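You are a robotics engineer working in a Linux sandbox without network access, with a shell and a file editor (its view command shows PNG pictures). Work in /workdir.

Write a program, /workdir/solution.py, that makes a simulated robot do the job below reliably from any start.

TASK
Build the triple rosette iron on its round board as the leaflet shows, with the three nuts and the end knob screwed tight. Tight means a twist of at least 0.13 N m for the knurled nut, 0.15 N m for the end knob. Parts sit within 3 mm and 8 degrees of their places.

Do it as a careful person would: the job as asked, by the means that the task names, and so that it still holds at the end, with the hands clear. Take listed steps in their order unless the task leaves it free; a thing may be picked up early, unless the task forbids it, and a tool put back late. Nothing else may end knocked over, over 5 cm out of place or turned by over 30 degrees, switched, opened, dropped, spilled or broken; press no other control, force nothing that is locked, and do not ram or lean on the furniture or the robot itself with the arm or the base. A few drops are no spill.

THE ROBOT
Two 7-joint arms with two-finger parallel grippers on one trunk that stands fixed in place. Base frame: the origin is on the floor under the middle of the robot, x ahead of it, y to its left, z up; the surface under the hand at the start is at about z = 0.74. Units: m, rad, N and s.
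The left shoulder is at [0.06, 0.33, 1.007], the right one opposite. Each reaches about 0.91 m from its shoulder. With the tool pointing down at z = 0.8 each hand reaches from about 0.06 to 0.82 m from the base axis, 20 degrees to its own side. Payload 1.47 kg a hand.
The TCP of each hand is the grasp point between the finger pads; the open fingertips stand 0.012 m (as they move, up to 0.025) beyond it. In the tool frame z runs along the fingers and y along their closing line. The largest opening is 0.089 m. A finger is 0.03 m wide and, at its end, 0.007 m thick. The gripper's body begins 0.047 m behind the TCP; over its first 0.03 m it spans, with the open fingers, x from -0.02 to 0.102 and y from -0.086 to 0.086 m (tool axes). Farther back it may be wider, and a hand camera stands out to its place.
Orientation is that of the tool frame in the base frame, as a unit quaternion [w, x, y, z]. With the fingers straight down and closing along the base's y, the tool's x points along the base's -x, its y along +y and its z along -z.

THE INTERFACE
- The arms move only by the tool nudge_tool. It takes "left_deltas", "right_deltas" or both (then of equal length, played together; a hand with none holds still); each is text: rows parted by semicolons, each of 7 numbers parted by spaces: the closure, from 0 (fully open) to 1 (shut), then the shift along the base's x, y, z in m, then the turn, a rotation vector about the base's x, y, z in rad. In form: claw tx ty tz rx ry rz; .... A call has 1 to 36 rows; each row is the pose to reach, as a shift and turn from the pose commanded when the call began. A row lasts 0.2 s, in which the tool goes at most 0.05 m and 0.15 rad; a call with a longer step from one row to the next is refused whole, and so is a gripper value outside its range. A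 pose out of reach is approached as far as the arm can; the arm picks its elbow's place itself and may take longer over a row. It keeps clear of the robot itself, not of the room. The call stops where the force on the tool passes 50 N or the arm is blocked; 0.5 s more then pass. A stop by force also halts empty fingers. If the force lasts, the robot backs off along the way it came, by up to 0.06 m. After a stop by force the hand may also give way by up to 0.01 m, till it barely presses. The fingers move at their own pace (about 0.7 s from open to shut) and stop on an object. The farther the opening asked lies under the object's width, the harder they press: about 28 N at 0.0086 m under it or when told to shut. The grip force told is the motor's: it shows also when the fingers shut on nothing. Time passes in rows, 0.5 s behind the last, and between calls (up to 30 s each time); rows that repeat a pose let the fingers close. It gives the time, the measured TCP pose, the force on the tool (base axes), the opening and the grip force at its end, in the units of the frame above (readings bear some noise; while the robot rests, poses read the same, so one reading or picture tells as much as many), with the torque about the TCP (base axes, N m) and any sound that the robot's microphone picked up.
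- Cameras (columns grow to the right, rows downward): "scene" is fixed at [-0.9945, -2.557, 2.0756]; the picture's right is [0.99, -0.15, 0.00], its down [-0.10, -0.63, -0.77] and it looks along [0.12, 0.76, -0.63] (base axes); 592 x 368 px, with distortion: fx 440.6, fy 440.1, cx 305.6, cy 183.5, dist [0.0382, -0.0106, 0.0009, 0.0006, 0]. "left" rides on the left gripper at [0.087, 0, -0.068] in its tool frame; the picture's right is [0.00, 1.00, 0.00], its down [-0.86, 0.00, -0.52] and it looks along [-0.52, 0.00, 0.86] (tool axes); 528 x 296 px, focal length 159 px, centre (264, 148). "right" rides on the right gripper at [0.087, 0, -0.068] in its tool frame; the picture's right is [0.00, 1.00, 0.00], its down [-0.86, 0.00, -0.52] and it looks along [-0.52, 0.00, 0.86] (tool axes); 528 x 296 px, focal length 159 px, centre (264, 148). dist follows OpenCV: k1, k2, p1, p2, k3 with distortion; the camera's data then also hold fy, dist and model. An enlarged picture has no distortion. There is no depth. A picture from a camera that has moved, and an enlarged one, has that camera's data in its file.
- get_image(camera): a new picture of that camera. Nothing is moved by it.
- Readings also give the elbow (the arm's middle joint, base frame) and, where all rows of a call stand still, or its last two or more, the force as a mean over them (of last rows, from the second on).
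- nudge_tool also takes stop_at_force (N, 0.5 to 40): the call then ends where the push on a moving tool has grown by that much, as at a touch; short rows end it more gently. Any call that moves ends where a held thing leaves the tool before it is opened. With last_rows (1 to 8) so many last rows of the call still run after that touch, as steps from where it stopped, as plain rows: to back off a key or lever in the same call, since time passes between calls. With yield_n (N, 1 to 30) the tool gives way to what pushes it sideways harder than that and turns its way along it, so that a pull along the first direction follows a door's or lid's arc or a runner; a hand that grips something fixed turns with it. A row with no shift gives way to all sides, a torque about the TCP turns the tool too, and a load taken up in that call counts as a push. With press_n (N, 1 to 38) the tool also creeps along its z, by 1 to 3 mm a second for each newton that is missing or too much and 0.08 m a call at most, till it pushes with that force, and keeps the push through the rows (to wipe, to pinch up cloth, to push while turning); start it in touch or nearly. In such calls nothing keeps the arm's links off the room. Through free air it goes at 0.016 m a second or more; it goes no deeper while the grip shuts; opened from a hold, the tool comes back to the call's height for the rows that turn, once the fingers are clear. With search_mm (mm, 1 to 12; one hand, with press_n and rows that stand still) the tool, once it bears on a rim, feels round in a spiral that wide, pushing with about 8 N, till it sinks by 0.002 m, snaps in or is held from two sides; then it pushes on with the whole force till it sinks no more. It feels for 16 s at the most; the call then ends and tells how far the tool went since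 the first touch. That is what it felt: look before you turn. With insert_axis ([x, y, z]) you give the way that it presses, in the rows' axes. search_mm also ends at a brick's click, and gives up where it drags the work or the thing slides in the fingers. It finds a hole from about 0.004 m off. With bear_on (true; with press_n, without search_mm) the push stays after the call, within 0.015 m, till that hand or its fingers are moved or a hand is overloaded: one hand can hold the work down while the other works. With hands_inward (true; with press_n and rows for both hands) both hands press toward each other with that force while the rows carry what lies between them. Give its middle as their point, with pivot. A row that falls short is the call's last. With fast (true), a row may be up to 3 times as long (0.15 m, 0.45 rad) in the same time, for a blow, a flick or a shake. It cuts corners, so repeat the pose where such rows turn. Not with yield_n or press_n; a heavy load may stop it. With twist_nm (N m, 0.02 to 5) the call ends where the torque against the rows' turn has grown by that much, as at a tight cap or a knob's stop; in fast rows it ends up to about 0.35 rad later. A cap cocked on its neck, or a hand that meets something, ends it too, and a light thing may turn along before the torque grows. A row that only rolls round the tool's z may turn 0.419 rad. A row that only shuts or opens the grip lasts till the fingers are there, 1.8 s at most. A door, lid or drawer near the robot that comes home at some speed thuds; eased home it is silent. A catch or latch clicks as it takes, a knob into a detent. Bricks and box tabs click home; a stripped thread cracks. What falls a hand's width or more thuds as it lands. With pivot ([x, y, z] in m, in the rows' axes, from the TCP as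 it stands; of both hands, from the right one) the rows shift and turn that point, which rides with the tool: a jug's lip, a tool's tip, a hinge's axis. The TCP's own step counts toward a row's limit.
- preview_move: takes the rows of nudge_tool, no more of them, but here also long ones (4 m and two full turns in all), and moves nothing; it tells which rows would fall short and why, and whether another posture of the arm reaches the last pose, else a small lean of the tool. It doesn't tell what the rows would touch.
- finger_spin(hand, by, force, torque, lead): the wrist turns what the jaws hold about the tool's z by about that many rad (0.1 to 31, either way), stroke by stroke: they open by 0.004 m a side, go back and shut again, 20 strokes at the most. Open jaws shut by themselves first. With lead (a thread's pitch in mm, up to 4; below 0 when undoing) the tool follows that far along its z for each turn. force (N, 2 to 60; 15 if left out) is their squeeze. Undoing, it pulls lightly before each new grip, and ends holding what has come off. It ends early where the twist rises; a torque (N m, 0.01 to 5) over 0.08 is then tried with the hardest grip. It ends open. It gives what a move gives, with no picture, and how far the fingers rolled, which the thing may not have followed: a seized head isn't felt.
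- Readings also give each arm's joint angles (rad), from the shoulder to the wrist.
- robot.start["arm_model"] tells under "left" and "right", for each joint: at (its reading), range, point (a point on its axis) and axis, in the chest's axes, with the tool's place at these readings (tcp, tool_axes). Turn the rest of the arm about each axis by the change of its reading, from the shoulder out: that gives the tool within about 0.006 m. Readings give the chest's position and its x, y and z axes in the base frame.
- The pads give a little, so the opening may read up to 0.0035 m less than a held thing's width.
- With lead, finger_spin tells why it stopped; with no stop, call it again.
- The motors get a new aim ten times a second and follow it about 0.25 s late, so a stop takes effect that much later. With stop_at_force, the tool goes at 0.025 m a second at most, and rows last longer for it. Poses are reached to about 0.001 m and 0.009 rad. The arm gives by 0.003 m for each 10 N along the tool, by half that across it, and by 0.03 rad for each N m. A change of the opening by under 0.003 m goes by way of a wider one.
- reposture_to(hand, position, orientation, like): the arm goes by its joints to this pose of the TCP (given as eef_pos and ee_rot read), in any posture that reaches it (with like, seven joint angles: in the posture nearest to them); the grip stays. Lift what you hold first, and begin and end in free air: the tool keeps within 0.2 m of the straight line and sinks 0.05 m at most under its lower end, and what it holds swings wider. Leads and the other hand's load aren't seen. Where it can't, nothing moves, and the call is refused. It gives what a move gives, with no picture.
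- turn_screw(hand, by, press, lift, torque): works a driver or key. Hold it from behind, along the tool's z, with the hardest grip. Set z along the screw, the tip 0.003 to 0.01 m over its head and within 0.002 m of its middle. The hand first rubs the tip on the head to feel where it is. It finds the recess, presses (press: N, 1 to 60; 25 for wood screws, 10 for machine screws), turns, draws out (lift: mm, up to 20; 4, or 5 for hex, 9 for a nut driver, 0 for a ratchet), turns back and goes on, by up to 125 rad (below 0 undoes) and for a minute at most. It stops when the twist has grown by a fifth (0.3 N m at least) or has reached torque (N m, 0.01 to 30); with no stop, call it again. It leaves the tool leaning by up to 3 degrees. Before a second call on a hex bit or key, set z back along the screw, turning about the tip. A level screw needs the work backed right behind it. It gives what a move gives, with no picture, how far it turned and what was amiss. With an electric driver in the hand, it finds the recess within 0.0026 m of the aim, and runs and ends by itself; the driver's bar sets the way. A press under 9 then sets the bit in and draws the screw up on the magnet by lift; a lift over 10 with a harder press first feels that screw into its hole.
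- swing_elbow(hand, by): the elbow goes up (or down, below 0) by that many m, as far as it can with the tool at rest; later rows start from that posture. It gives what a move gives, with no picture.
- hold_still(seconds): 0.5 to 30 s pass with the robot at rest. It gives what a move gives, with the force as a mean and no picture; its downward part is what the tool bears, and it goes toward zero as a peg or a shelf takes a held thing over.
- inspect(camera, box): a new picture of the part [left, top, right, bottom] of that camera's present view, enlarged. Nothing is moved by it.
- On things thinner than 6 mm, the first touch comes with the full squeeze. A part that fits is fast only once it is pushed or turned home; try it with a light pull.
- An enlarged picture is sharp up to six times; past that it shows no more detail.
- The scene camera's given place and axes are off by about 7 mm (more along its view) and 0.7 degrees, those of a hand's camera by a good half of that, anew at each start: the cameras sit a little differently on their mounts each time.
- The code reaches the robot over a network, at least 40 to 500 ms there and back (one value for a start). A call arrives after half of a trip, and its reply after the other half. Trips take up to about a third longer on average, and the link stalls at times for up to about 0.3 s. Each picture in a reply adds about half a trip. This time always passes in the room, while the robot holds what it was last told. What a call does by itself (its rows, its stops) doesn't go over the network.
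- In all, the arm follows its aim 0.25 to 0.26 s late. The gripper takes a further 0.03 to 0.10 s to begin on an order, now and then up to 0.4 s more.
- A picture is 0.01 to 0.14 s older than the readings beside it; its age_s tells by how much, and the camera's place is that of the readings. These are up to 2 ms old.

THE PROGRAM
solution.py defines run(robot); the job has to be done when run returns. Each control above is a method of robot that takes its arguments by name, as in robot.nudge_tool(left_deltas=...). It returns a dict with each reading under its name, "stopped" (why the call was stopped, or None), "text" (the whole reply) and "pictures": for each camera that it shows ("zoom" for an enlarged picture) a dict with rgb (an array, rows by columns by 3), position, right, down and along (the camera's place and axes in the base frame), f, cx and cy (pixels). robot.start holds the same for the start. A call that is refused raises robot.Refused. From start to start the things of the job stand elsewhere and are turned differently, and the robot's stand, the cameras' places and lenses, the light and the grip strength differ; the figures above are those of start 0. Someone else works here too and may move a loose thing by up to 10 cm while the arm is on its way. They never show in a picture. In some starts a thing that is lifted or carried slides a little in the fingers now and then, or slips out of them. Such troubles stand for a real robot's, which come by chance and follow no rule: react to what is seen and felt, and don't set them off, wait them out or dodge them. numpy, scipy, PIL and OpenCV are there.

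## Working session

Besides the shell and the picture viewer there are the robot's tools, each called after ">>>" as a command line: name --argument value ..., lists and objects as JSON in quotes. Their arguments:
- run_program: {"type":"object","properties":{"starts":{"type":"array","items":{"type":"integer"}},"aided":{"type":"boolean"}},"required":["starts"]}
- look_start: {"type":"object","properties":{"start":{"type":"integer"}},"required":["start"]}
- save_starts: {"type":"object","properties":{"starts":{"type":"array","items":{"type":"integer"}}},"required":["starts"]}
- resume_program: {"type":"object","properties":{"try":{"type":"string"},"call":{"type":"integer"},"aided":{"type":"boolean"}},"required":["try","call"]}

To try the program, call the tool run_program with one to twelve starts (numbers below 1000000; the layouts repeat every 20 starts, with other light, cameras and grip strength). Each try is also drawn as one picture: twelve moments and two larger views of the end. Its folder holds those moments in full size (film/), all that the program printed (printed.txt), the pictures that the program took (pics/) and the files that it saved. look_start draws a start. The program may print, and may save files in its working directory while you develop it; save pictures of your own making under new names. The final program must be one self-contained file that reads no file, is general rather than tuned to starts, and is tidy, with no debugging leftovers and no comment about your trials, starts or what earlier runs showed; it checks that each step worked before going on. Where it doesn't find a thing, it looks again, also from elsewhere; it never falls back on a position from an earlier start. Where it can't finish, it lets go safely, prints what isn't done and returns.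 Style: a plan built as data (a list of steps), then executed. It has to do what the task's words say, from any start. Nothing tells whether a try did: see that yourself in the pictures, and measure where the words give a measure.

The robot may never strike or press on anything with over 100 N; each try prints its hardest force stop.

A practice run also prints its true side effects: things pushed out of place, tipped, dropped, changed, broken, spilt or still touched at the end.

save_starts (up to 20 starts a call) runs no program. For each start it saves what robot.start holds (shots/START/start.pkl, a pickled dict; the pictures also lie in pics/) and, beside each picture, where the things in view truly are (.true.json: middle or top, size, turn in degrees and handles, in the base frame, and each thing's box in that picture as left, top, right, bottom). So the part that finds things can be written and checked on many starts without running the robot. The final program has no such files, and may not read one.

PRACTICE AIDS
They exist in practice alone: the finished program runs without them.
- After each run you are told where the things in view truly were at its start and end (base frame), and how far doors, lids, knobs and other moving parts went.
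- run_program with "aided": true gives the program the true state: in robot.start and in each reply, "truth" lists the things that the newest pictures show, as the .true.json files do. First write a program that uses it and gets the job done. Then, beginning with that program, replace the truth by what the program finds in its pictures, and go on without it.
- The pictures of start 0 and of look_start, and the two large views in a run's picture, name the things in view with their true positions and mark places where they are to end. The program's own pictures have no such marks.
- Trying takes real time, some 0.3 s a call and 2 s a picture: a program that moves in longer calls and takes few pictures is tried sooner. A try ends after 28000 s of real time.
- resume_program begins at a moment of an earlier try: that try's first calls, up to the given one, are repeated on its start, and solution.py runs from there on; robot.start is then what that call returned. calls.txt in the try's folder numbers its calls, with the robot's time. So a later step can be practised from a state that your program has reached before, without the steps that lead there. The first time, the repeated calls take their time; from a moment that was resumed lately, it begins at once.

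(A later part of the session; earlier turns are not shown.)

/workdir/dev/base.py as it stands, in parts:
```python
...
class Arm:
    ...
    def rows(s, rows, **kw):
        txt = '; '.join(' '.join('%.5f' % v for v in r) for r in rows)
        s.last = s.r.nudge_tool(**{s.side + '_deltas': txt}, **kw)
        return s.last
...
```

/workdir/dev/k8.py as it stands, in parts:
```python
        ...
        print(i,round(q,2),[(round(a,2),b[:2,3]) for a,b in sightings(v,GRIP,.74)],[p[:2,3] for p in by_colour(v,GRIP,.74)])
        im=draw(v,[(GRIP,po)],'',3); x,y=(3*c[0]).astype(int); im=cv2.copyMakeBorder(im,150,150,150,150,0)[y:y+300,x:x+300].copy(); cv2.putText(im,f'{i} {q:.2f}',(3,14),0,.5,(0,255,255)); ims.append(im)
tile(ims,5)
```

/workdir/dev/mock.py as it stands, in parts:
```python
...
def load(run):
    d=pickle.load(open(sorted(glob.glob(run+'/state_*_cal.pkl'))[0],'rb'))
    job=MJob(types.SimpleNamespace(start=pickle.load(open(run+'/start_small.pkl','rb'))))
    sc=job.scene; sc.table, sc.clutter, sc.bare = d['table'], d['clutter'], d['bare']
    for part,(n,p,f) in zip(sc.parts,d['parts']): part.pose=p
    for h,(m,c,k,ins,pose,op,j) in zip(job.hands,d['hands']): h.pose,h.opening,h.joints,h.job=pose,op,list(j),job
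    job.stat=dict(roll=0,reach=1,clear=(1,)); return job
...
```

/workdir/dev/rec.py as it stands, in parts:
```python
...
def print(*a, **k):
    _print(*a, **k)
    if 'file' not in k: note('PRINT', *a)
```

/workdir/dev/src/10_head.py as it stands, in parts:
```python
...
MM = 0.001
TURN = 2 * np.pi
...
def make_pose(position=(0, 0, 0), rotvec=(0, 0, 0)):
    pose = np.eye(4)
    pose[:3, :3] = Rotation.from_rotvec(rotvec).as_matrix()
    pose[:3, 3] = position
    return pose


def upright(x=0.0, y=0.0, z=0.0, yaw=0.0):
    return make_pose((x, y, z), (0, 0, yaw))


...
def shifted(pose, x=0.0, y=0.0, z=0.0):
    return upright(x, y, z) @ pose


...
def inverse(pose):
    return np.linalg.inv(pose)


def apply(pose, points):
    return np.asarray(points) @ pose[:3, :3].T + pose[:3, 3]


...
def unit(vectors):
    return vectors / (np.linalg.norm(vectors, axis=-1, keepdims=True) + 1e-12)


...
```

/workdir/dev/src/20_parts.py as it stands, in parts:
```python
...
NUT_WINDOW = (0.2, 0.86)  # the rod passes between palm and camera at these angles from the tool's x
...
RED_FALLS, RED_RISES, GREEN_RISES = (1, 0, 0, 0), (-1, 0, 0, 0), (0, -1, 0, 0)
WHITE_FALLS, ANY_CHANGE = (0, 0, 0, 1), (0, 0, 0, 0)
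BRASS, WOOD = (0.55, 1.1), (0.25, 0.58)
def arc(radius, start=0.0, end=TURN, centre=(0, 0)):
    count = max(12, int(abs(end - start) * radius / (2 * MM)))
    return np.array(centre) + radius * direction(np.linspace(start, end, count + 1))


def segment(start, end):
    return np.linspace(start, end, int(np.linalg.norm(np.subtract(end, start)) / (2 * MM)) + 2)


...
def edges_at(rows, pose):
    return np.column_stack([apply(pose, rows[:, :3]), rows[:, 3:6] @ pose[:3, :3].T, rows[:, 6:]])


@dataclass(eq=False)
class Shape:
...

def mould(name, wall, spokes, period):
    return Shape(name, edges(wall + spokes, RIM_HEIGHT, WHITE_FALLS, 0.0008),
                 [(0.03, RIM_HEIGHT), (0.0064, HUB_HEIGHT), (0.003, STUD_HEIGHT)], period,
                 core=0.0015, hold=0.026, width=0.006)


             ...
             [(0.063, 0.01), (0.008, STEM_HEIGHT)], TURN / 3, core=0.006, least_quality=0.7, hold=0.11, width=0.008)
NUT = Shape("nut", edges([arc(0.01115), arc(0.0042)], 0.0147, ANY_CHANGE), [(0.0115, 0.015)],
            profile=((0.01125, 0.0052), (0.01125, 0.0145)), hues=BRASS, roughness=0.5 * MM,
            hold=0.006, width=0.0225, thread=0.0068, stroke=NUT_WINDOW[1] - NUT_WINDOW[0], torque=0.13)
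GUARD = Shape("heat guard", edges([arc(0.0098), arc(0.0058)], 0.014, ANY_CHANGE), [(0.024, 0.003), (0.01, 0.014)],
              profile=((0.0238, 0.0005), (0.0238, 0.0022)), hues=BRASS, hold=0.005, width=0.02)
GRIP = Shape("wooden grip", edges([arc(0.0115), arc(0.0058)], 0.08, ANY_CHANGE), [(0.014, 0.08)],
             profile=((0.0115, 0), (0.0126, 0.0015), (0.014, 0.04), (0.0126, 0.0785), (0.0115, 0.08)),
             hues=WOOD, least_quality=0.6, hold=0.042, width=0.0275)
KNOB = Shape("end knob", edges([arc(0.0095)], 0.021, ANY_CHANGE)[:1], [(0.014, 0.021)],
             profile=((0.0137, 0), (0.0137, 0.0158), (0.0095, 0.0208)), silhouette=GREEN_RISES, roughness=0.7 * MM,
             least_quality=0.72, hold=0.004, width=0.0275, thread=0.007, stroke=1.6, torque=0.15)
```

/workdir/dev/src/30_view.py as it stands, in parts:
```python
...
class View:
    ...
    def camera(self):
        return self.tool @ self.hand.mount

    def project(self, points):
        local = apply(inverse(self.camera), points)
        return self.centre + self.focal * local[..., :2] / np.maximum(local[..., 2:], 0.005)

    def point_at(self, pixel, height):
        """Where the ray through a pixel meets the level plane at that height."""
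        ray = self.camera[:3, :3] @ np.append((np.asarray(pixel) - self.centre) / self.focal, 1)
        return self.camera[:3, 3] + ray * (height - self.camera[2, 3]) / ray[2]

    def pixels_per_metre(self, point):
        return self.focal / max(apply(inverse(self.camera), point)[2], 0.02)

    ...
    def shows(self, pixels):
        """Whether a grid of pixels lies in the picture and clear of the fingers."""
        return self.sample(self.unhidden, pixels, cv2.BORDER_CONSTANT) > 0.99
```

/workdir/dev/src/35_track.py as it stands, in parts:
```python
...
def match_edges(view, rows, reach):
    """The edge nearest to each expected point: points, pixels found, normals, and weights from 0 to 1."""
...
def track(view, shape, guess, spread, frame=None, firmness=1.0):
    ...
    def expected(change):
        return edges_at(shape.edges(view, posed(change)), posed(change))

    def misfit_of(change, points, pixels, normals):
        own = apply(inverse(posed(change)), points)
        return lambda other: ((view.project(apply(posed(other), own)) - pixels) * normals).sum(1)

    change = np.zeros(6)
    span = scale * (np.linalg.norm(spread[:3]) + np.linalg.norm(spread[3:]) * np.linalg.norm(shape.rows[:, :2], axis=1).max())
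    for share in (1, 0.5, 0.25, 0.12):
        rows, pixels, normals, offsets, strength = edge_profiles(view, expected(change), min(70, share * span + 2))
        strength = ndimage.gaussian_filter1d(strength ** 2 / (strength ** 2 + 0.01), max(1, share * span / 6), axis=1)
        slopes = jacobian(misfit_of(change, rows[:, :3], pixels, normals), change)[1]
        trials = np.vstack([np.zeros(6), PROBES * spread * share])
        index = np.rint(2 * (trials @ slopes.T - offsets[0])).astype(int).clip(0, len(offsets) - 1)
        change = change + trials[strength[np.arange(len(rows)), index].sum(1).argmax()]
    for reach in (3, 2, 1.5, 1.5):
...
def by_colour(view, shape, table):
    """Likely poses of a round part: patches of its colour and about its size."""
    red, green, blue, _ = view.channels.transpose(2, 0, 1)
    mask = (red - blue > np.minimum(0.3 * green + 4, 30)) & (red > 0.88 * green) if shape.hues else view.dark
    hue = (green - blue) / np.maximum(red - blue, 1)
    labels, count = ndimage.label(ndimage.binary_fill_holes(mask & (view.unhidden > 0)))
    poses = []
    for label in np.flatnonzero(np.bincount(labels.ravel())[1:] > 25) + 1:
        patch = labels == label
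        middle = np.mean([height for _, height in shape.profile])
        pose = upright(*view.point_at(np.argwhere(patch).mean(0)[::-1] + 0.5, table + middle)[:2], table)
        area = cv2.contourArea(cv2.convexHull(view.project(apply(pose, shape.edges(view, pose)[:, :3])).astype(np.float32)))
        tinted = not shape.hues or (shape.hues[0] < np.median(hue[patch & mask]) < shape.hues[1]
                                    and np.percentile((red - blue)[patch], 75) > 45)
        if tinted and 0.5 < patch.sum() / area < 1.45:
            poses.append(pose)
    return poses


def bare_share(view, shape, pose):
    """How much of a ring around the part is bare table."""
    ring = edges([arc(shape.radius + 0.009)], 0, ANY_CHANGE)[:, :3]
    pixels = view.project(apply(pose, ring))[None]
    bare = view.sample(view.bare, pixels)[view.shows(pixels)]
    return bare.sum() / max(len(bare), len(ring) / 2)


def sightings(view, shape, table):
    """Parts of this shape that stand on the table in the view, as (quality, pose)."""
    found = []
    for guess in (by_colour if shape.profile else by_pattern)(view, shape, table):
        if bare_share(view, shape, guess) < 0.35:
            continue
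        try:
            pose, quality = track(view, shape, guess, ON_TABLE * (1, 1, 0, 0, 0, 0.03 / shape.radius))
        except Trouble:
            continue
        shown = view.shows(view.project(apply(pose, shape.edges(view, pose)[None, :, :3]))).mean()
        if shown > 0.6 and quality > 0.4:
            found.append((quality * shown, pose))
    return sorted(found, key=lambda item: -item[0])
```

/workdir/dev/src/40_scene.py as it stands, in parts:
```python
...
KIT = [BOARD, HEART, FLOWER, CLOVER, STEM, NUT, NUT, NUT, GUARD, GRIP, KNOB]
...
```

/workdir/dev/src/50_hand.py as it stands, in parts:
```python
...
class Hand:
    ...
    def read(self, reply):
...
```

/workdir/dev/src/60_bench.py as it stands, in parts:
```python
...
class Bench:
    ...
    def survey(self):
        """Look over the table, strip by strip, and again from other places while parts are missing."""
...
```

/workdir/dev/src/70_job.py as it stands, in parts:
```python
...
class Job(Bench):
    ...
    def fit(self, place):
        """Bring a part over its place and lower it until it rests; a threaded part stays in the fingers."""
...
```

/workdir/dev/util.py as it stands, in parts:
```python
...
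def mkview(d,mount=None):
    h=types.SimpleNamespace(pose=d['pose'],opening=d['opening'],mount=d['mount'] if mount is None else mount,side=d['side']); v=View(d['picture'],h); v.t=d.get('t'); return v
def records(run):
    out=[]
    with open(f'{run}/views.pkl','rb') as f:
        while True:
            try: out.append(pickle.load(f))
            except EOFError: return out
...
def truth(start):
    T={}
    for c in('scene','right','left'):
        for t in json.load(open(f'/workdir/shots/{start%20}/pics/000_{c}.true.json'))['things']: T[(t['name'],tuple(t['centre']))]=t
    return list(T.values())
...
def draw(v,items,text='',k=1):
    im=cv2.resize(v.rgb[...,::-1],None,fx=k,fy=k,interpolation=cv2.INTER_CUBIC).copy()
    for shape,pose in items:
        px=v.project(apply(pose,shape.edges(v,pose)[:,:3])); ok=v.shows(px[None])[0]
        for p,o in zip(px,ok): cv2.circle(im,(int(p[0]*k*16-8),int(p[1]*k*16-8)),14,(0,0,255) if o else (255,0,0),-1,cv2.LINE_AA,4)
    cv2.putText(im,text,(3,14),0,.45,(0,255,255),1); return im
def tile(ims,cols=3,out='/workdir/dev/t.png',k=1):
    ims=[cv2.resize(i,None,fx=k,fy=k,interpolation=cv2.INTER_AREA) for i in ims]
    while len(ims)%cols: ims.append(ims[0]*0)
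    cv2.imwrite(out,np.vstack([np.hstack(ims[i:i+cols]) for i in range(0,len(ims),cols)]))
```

```bash
cd /workdir/dev; cat > v1.py <<'E'
from util import *
R=records('../runs/026_start129')
for i in (103,104,105,108):
    print(i,[(t['centre'],t['tilt']) for t in R[i]['truth'] if t['name'].startswith('knurl') and t['centre'][1]<-0.1 or t['name'].startswith('knurl') and t['centre'][2]>0.8])
ims=[mkview(R[i]).rgb[...,::-1] for i in (104,105,108)]
R2=records('../runs/026_start129')
ims+=[mkview(R[i]).rgb[...,::-1] for i in range(40,60) if R[i]['held']=='nut'][:1]
for run in ('131','137'):
    R=records('../runs/026_start'+run); d=pickle.load(open(sorted(glob.glob(f'../runs/026_start{run}/state_*next11.pkl'))[0],'rb'))
    ims.append(mkview(R[10]).rgb[...,::-1] if run=='131' else mkview(R[-2]).rgb[...,::-1])
    im=np.zeros((296,528,3),np.uint8); f=lambda x,y:(int(264-(y+0.45)*900),int(148-(x-0.53)*900))
    for x,y,r,top in d['clutter']: cv2.circle(im,f(x,y),int(r*900),(0,0,int(80+(top-0.74)*1200)),-1)
    for n,p,s in d['parts']:
        if p is not None: cv2.circle(im,f(*p[:2,3]),12,(0,255,0),1)
    if run=='137': cv2.circle(im,f(0.5306,-0.4733),12,(0,255,255),1)
    ims.append(im)
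tile(ims,2)
E
python v1.py
```

```text
103 [([0.537, -0.219, 0.747], 180)]
104 [([0.537, -0.219, 0.747], 180)]
105 [([0.537, -0.219, 0.747], 180)]
108 [([0.552, -0.016, 0.831], 179)]
```

View /workdir/dev/t.png

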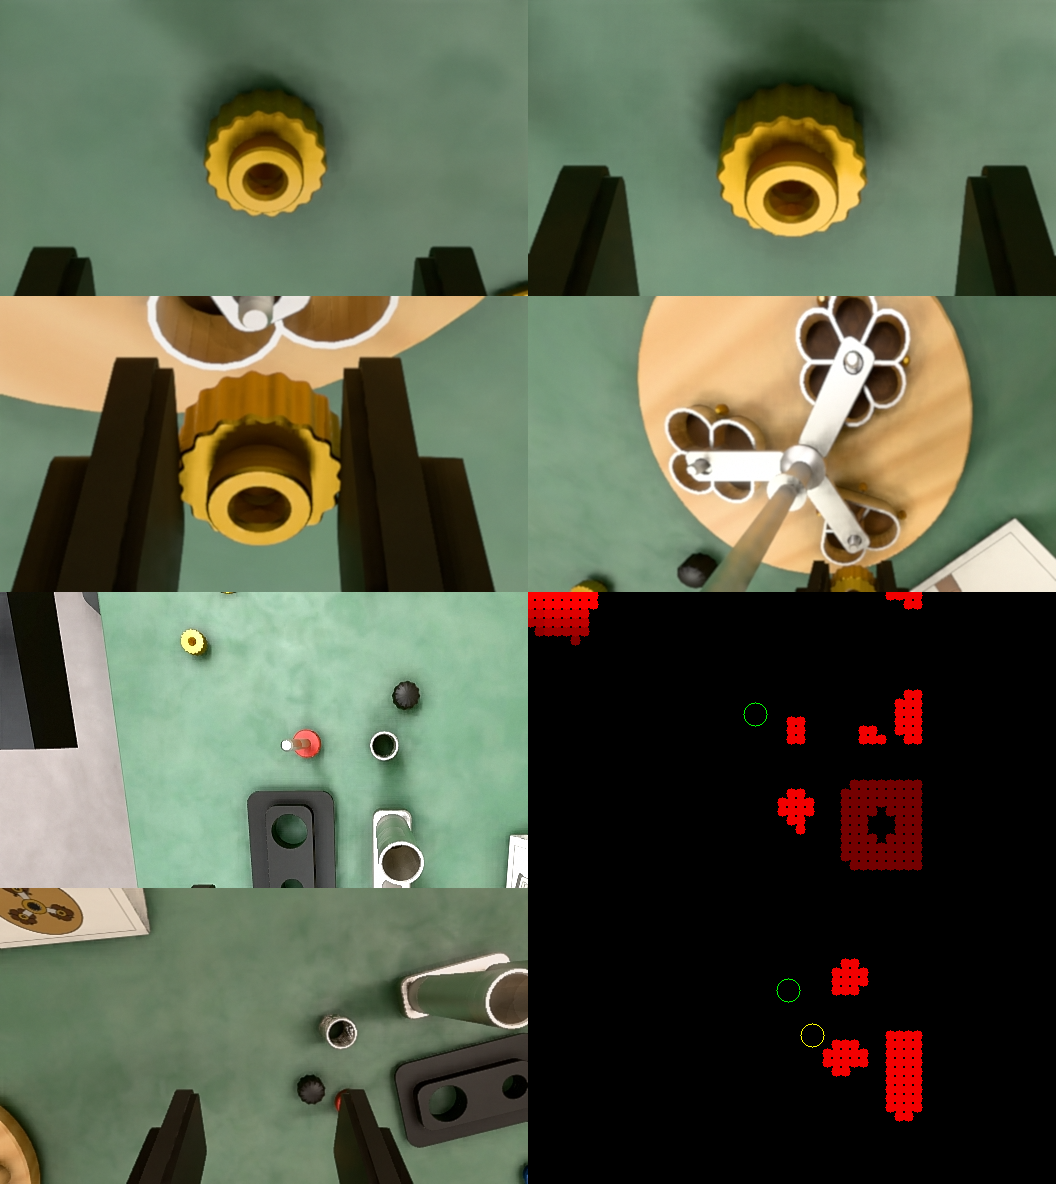

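```bash
cd /workdir/dev
cat g1.py | head -30; cat > v2.py <<'E'
from util import *
D=pickle.load(open('drops.pkl','rb')); print(len(D), D[0].keys())
SH={s.name:s for s in KIT}; ims=[]
for d in D:
    if d['notfound']:
        v=mkview(d['recs'][0]); sh=SH[d['name']]; c=np.array(d['centre'])
        s=sightings(v,sh,0.74); px=v.project(c)
        print(d['run'][-3:],d['name'],c,d['tilt'],px.round(),v.shows(px[None,None])[0,0],[(round(q,2),round(1000*np.hypot(*(p[:2,3]-c[:2])))) for q,p in s])
        im=v.rgb[...,::-1].copy(); cv2.circle(im,tuple(int(a) for a in px),25,(0,0,255),1); ims.append(im)
tile(ims,4,k=0.6)
E
python v2.py
```

```text
from mock import *
def variants(job,part,lid):
    out=[]
    base=job.scene.clutter.copy()
    for leans,ny,low in (((0,.3,.55),24,0),((0,.3,.55,-.25),48,0),((0,.3,.55),24,1),((0,.3,.55,-.25),48,1)):
        S.LEANS=leans; S.YAWS=np.arange(ny)*TURN/ny
        job.scene.clutter=base.copy()
        if low:
            for t in lid:
                c=t['centre']; m=(np.abs(base[:,0]-c[0])<t['size'][0]/2+.012)&(np.abs(base[:,1]-c[1])<t['size'][1]/2+.012)
                job.scene.clutter[m,3]=0.74+t['size'][2]+.01
        ok=job.grasping(part,None) is not None
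        out.append(ok)
        if ok and not out[:-1]: out=[1]*4; break
    job.scene.clutter=base
    return out
S.grasp_pose=lambda shape,pose,yaw,lean: tool_pose(pose[:3, 3] + (0, 0, max(shape.hold + 0.006 * np.tan(abs(lean)), 0.0035 + (0.015 - 0.005*(lean!=0 and shape.hold<.01)) * np.sin(abs(lean)))), yaw, lean) @ upright(0.005*np.sign(lean)*(shape.hold<.01), 0, -fingertip(shape.width))
runs=sorted(glob.glob('../runs/02[23]_*')); rng=np.random.default_rng(0); tot=[]
for i in map(int,sys.argv[1:]):
    job=load(runs[i]); sc=job.scene
    lid=[t for r in records(runs[i])[:1] for t in []]
    low=[t for t in truth(i) if t['name'] in('pump lid',)] or [dict(centre=[.435,-.48],size=[.144,.094,.022])]
    res=[]
    for k,part in enumerate(sc.parts[1:]):
        p0=part.pose
        for n in range(12):
            for _ in range(200):
                p=turned(shifted(p0,*rng.uniform(0.04,0.1)*direction(rng.uniform(0,7))),rng.uniform(-3,3))
                room=sc.columns(p[None,:3,3],[part])[0].min(initial=1)-part.shape.radius
                if room>0.02 and cdist(p[None,:2,3],sc.bare).min()<0.02: break
55 dict_keys(['run', 'name', 'centre', 'tilt', 'yaw', 'notfound', 'recs'])
140 nut [0.568 0.166 0.747] 0 [268. 196.] True [(np.float64(0.82), 0), (np.float64(0.42), 256)]
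140 nut [0.185 0.019 0.053] 0 [221. 172.] True []
142 nut [ 0.366 -0.039  0.747] 0 [251. 173.] True [(np.float64(0.92), 167), (np.float64(0.82), 1)]
145 nut [ 0.441 -0.119  0.747] 0 [286. 134.] True [(np.float64(0.94), 0), (np.float64(0.79), 97), (np.float64(0.34), 236)]
145 heart mould [0.311 0.036 0.759] 0 [266. 202.] True []
145 stem [ 0.494 -0.237  0.812] 0 [189. 245.] False [(np.float64(0.69), 12)]
147 nut [0.276 0.069 0.747] 0 [221. 216.] False [(np.float64(1.0), 151), (np.float64(0.93), 195)]
147 stem [ 0.421 -0.308  0.812] 0 [234. 282.] False []
152 nut [0.253 0.033 0.747] 0 [311. 192.] True [(np.float64(0.83), 203)]
154 nut [0.348 0.049 0.747] 0 [189. 201.] False []
```

View /workdir/dev/t.png

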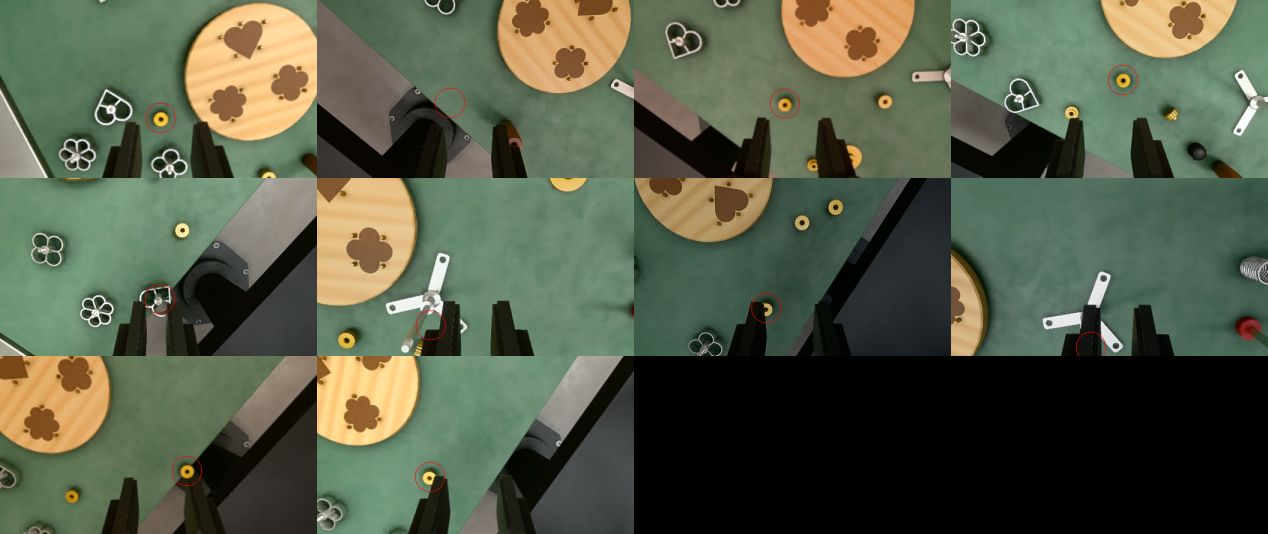

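```bash
cd /workdir/dev; cat > v3.py <<'E'
from util import *
D=pickle.load(open('drops.pkl','rb')); ims=[]
for i,d in enumerate(D):
    if d['tilt']>5: print(i,d['run'][-3:],d['name'],d['centre'],d['tilt'],d['yaw'],len(d['recs']))
    if d['tilt']>5 and d['name']!='nut': ims+=[mkview(r).rgb[...,::-1] for r in d['recs'][1:4:2]]
tile(ims,4,k=0.6)
print([ (t['name'],t['size']) for t in truth(11)])
E
python v3.py
```

```text
0 140 nut [ 0.431 -0.344  0.75 ] 49 170.0 4
4 140 end knob [ 0.558 -0.201  0.752] 163 -121.0 4
8 140 stem [ 0.592 -0.155  0.818] 13 -59.0 4
9 142 nut [ 0.313 -0.149  0.747] 180 -101.0 4
17 142 wooden grip [ 0.479 -0.386  0.753] 88 -122.0 4
18 145 nut [ 0.315 -0.035  0.747] 180 -78.0 4
19 145 nut [ 0.433 -0.218  0.751] 90 -18.0 4
29 145 wooden grip [ 0.355 -0.373  0.753] 88 -75.0 4
31 147 nut [ 0.257 -0.119  0.747] 180 -121.0 4
32 147 nut [ 0.257 -0.119  0.747] 180 -121.0 4
34 147 heart mould [0.641 0.226 0.752] 131 -144.0 4
38 147 wooden grip [ 0.289 -0.423  0.753] 88 161.0 4
39 152 nut [0.501 0.037 0.007] 180 -53.0 4
41 152 nut [0.539 0.135 0.769] 180 -58.0 4
[('rosette board', [0.2, 0.2, 0.029]), ('heart batter mould', [0.057, 0.053, 0.038]), ('flower batter mould', [0.055, 0.053, 0.038]), ('clover batter mould', [0.058, 0.058, 0.038]), ('three-armed stem', [0.115, 0.1, 0.144]), ('heat guard', [0.048, 0.048, 0.014]), ('wooden grip', [0.028, 0.027, 0.08]), ('knurled nut', [0.023, 0.022, 0.015]), ('knurled nut', [0.023, 0.022, 0.015]), ('knurled nut', [0.023, 0.022, 0.015]), ('end knob', [0.028, 0.027, 0.021]), ('piston rod', [0.029, 0.029, 0.115]), ('pump spring', [0.028, 0.027, 0.045]), ('pump body', [0.104, 0.042, 0.132]), ('pump lid', [0.144, 0.094, 0.022]), ('guide bush', [0.035, 0.035, 0.023])]
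```

View /workdir/dev/t.png

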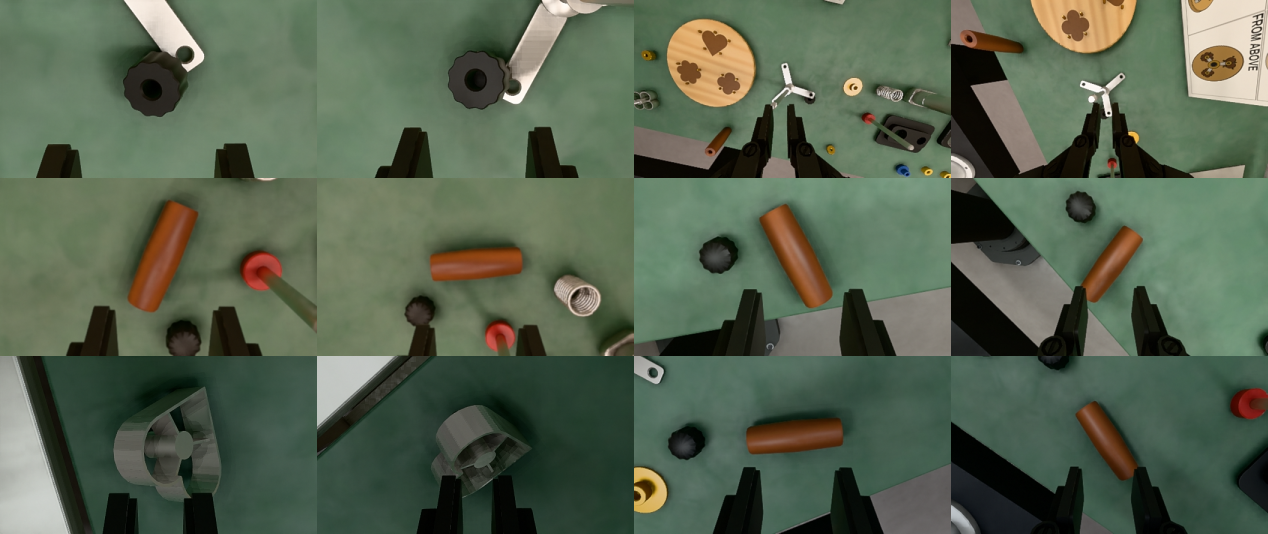

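```bash
cd /workdir/dev; cp -r src src_bak3; python - <<'E'
def edit(p,*pairs):
    s=open('src/'+p).read()
    for a,b in pairs:
        assert s.count(a)==1,(p,a,s.count(a)); s=s.replace(a,b)
    open('src/'+p,'w').write(s)
s=open('src/20_parts.py').read()
a=s.index('@dataclass(eq=False)'); b=s.index('def mould(')
s=s[:a]+'''def rings(*circles):
    """Points on these circles (radius, height)."""
    return np.vstack([edges([arc(radius)], height, ANY_CHANGE)[:, :3] for radius, height in circles])


@dataclass(eq=False)
class Shape:
    """A kind of part, standing on z = 0 with its axis along z."""

    name: str
    rows: np.ndarray  # the edges on its upper side
    body: list  # the cylinders (radius, top) that it fills
    period: float = 0.0  # the turn after which it looks the same; 0 if it is round
    hull: np.ndarray = None  # the points whose hull is its silhouette, if it is known by that
    silhouette: tuple = ANY_CHANGE
    hues: tuple = ()  # the range of its hue, from 0 for red to 1 for yellow; none if it is black
    core: float = 0.0  # how far round its middle it hides the table at least
    roughness: float = 0.35 * MM  # how far its edges may stray from these
    least_quality: float = 0.65  # the share of its edges that a sighting must show
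    hold: float = 0.0  # the height of the fingertips that hold it
    width: float = 0.0  # its width between the fingers
    thread: float = 0.0  # how far above its seat its thread begins
    stroke: float = 0.0  # how far the wrist turns it at a time
    torque: float = 0.0  # the twist at which it is tight
    underside: np.ndarray = None  # the edges on its lower side
    rests: tuple = ()  # the tilts at which it may lie after a fall
    barrel: tuple = ()  # the heights between which the fingers can take it then
    slack: float = 0.0  # the tilt from which it rights itself
    tilt = 0.0

    def __post_init__(self):
        self.radius = max(radius for radius, _ in self.body)
        self.height = max(top for _, top in self.body)
        self.kind, self.rest = self, np.eye(4)

    def tilted(self, tilt):
        """This kind of part as it lies tilted toward x, with the middle of its barrel over the origin."""
        kind = self.kind
        rest = make_pose(rotvec=(0, tilt, 0)) @ upright(z=-np.mean(kind.barrel))
        rest = shifted(rest, z=-apply(rest, kind.hull)[:, 2].min())
        hull = apply(rest, kind.hull)
        shape = replace(kind, rows=edges_at(kind.rows, rest), underside=edges_at(kind.underside, rest), hull=hull,
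                        body=[(np.hypot(*hull[:, :2].T).max(), hull[:, 2].max())], period=TURN * (tilt < np.pi))
        shape.kind, shape.rest, shape.tilt = kind, rest, tilt
        return shape

    def edges(self, view, pose):
        """The edges to be expected in this view."""
        if self.hull is None:
            return self.rows
        corners = self.hull[cv2.convexHull(view.project(apply(pose, self.hull)).astype(np.float32),
                                           clockwise=True, returnPoints=False).ravel()]
        sides = [segment(start, end) for start, end in zip(corners, np.roll(corners, -1, 0))]
        facing = unit(apply(inverse(pose @ self.rest), view.camera[:3, 3]))[2]
        face = [self.rows] if facing > 0.3 else [self.underside] if facing < -0.3 and self.rests else []
        return np.vstack(face + [edges(sides, 0, self.silhouette)])

    def box(self, pose, margin=0.0):
        """Points that bound the part's edges, for framing a picture."""
        top = (self.rows if self.hull is None else np.vstack([self.rows[:, :3], self.hull]))[:, 2].max()
        return apply(pose, rings((self.radius + margin, 0), (self.radius + margin, top)))


'''+s[b:]
a=s.index('NUT = Shape(')
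s=s[:a]+'''NUT = Shape("nut", edges([arc(0.01115), arc(0.0042)], 0.0147, ANY_CHANGE), [(0.0115, 0.015)],
            hull=rings((0.0066, 0), (0.01125, 0.0052), (0.01125, 0.0145)), hues=BRASS, roughness=0.5 * MM,
            hold=0.006, width=0.0225, thread=0.0068, stroke=NUT_WINDOW[1] - NUT_WINDOW[0], torque=0.13,
            underside=edges([arc(0.0066), arc(0.004)], 0, ANY_CHANGE),
            rests=(0.85, np.pi / 2, np.pi), barrel=(0.0052, 0.0145), slack=0.27)
GUARD = Shape("heat guard", edges([arc(0.0098), arc(0.0058)], 0.014, ANY_CHANGE), [(0.024, 0.003), (0.01, 0.014)],
              hull=rings((0.0238, 0.0005), (0.0238, 0.0022)), hues=BRASS, hold=0.005, width=0.02)
GRIP = Shape("wooden grip", edges([arc(0.0115), arc(0.0058)], 0.08, ANY_CHANGE), [(0.014, 0.08)],
             hull=rings((0.0115, 0), (0.0126, 0.0015), (0.014, 0.04), (0.0126, 0.0785), (0.0115, 0.08)),
             hues=WOOD, least_quality=0.6, hold=0.042, width=0.0275,
             underside=edges([arc(0.0115), arc(0.0058)], 0, ANY_CHANGE),
             rests=(np.pi / 2,), barrel=(0.039, 0.041), slack=0.04)
KNOB = Shape("end knob", edges([arc(0.0095)], 0.021, ANY_CHANGE)[:1], [(0.014, 0.021)],
             hull=rings((0.0137, 0), (0.0137, 0.0158), (0.0095, 0.0208)), silhouette=GREEN_RISES, roughness=0.7 * MM,
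             least_quality=0.72, hold=0.004, width=0.0275, thread=0.007, stroke=1.6, torque=0.15,
             underside=edges([arc(0.005)], 0, ANY_CHANGE), rests=(np.pi / 2, np.pi), barrel=(0, 0.0158), slack=0.27)
'''
open('src/20_parts.py','w').write(s)
edit('35_track.py',
("np.linalg.norm(spread[3:]) * np.linalg.norm(shape.rows[:, :2], axis=1).max())","np.linalg.norm(spread[3:]) * shape.radius)"),
("(by_colour if shape.profile else by_pattern)","(by_pattern if shape.hull is None else by_colour)"),
("    ring = edges([arc(shape.radius + 0.009)], 0, ANY_CHANGE)[:, :3]\n","    ring = rings((shape.radius + 0.009, 0))\n"),
('''        middle = np.mean([height for _, height in shape.profile])
        pose = upright(*view.point_at(np.argwhere(patch).mean(0)[::-1] + 0.5, table + middle)[:2], table)
        area = cv2.contourArea(cv2.convexHull(view.project(apply(pose, shape.edges(view, pose)[:, :3])).astype(np.float32)))
        tinted = not shape.hues or (shape.hues[0] < np.median(hue[patch & mask]) < shape.hues[1]
                                    and np.percentile((red - blue)[patch], 75) > 45)
        if tinted and 0.5 < patch.sum() / area < 1.45:
            poses.append(pose)
    return poses
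''','''        if shape.hues and not (shape.hues[0] < np.median(hue[patch & mask]) < shape.hues[1]
                               and np.percentile((red - blue)[patch], 75) > 45):
            continue
        middle = view.point_at(np.argwhere(patch).mean(0)[::-1] + 0.5, table + shape.hull[:, 2].mean())
        fits = []
        for yaw in np.arange(0, shape.period, 0.005 / shape.radius) if shape.period else [0]:
            pose = upright(*middle[:2], table, yaw)
            outline = cv2.convexHull(view.project(apply(pose, np.vstack([shape.hull, shape.rows[:, :3]]))).astype(np.float32))
            if 0.5 < patch.sum() / cv2.contourArea(outline) < 1.45:
                cover = cv2.fillConvexPoly(np.zeros(patch.shape, np.uint8), outline.astype(np.int32), 1) > 0
                fits.append(((cover & patch).sum() / (cover | patch).sum(), pose))
        poses += [pose for _, pose in sorted(fits, key=lambda fit: -fit[0])[:5]]
    return poses
'''),
("    labels, count = ndimage.label(ndimage.binary_fill_holes","    labels, _ = ndimage.label(ndimage.binary_fill_holes"),
('''"""Parts of this shape that stand on the table in the view, as (quality, pose)."""''','''"""Parts of this shape on the table in the view, as (quality, pose)."""'''))
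E
cat > v4.py <<'E'
from util import *
import time
D=pickle.load(open('drops.pkl','rb')); SH={s.name:s for s in KIT}; ims=[]
for i,d in enumerate(D):
    sh=SH[d['name']]; c=np.array(d['centre'])
    if not sh.rests or not 0.74<c[2]<0.79 or i==32: continue
    out=[]; t=time.time()
    for r in d['recs']:
        v=mkview(r); res=[]
        for w in [sh]+[sh.tilted(a) for a in sh.rests]:
            s=[(q,p) for q,p in sightings(v,w,0.74) if np.hypot(*(p[:2,3]-c[:2]))<0.02]
            res.append((s[0][0],w,s[0][1]) if s else (0,w,None))
        out.append(' '.join('%2d'%(100*a[0]) for a in res)); q,w,p=max(res,key=lambda a:a[0])
        if d['tilt']>5 and q and r is d['recs'][1] or r is d['recs'][-1] and d['tilt'] in (49,90) and q: ims.append(draw(v,[(w,p)],f'{i} {d["tilt"]} {w.tilt:.2f} {q:.2f}'))
    print(i,d['name'][:5],d['tilt'],' | '.join(out),'%.1fs'%(time.time()-t))
tile(ims,4,k=0.6)
E
python v4.py
```

```text
0 nut 49  0  0  0  0 | 72 97 69 62 | 74 98 68 76 | 73 97 70 62 4.6s
1 nut 0 82 65 77 63 | 82 55 59 68 | 86 69 67 71 | 76 55 58 58 4.5s
3 end k 0 98 56 80 0.9s
4 end k 163  0  0  0 | 67 81 70 | 66 84 76 | 91 59 75 2.3s
9 nut 180 62 59 66 43 | 60 70 71 88 | 62 68 74 81 | 57 71 72 89 5.4s
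10 nut 0 82 63  0 77 | 73 51 58 58 | 71 54 63 56 | 86 65 58 67 5.0s
17 woode 88  0 30 |  0 99 |  0 99 |  0 99 1.8s
18 nut 180 84 81 84 78 | 63 70 77 86 | 69 73 76 89 |  0  0  0  0 3.2s
19 nut 90 68 78 96 74 | 55 65 94 53 | 55 56 94 56 | 58 59 95 62 5.2s
20 nut 0 93 70 69 82 | 81 57 59 72 | 75 66 61 67 | 81 68 63 71 4.6s
21 end k 0 98 58 70 0.4s
29 woode 88  0 81 |  0 100 |  0 97 |  0 83 2.1s
30 nut 0  0  0  0  0 | 81 67 62 66 | 85 67 69 74 | 80 67 76 71 5.3s
31 nut 180 86 75 75 87 | 62 70 76 91 | 63 64 66 85 | 51 65 66 87 7.4s
38 woode 88  0 87 |  0 98 |  0 96 |  0 86 2.1s
40 nut 0  0 58 61  0 | 77 60 69 61 |  0  0  0  0 |  0 59  0  0 3.1s
41 nut 180  0  0  0  0 |  0  0  0  0 |  0  0  0  0 |  0  0  0  0 1.5s
46 woode 0 94  0 0.3s
47 woode 0 94  0 0.5s
48 woode 0 65  0 0.1s
49 nut 0  0  0 50  0 | 64 57 59 61 | 76 62 68 70 | 69 59 52 66 2.7s
```

View /workdir/dev/t.png

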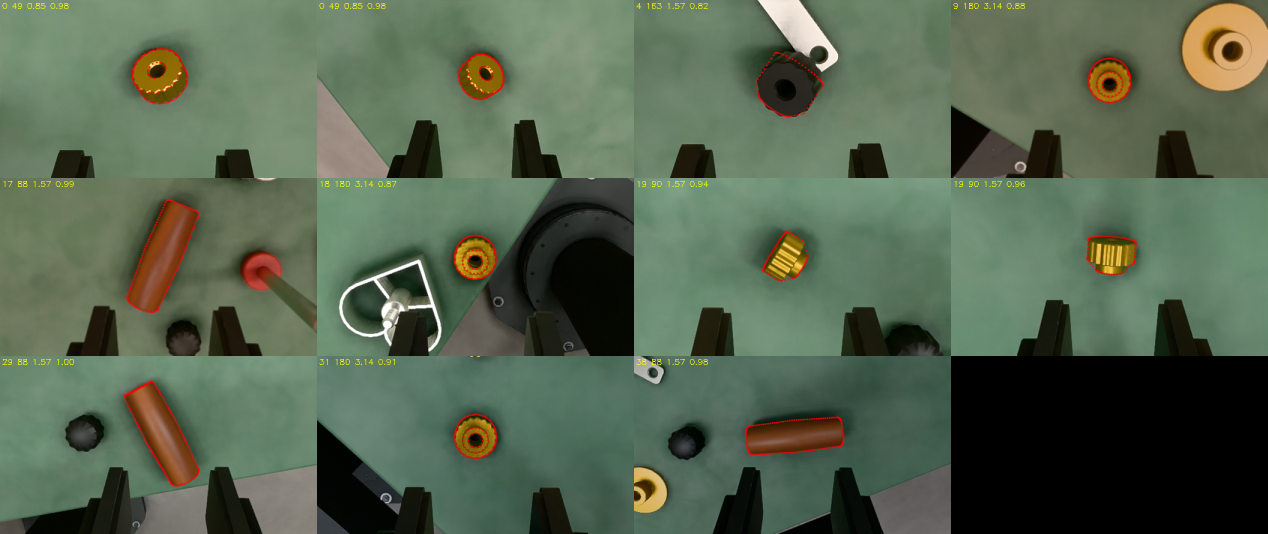

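```bash
cd /workdir/dev; cat > v5.py <<'E'
from util import *
D=pickle.load(open('drops.pkl','rb')); ims=[]
for i,k in ((10,1),(20,2),(40,1),(49,1),(49,3),(30,2),(9,2),(31,3)):
    d=D[i]; v=mkview(d['recs'][k]); c=np.array(d['centre']); w=NUT if d['tilt']<5 else NUT.tilted(np.pi)
    q,p=[(q,p) for q,p in sightings(v,w,0.74) if np.hypot(*(p[:2,3]-c[:2]))<0.02][0]
    rows=edges_at(w.edges(v,p),p); pts,px,n,wt=match_edges(v,rows,3); e=((v.project(pts)-px)*n).sum(1)
    u=v.project(c); K=3; im=cv2.resize(v.rgb[...,::-1],None,fx=K,fy=K,interpolation=cv2.INTER_CUBIC)
    tol=max(1,w.roughness*v.pixels_per_metre(c))
    for a,b,g in zip(v.project(pts),wt,e): cv2.circle(im,tuple((a*K).astype(int)),2,(0,0,255) if b<.5 else (255,0,255) if abs(g)>1.2*tol else (255,100,0),-1)
    im=cv2.getRectSubPix(im,(320,320),tuple(u*K)); cv2.putText(im,f'{i} {q:.2f}',(3,14),0,.5,(0,255,255),1); ims.append(im)
tile(ims,4)
E
python v5.py
```

```text
(no output)
```

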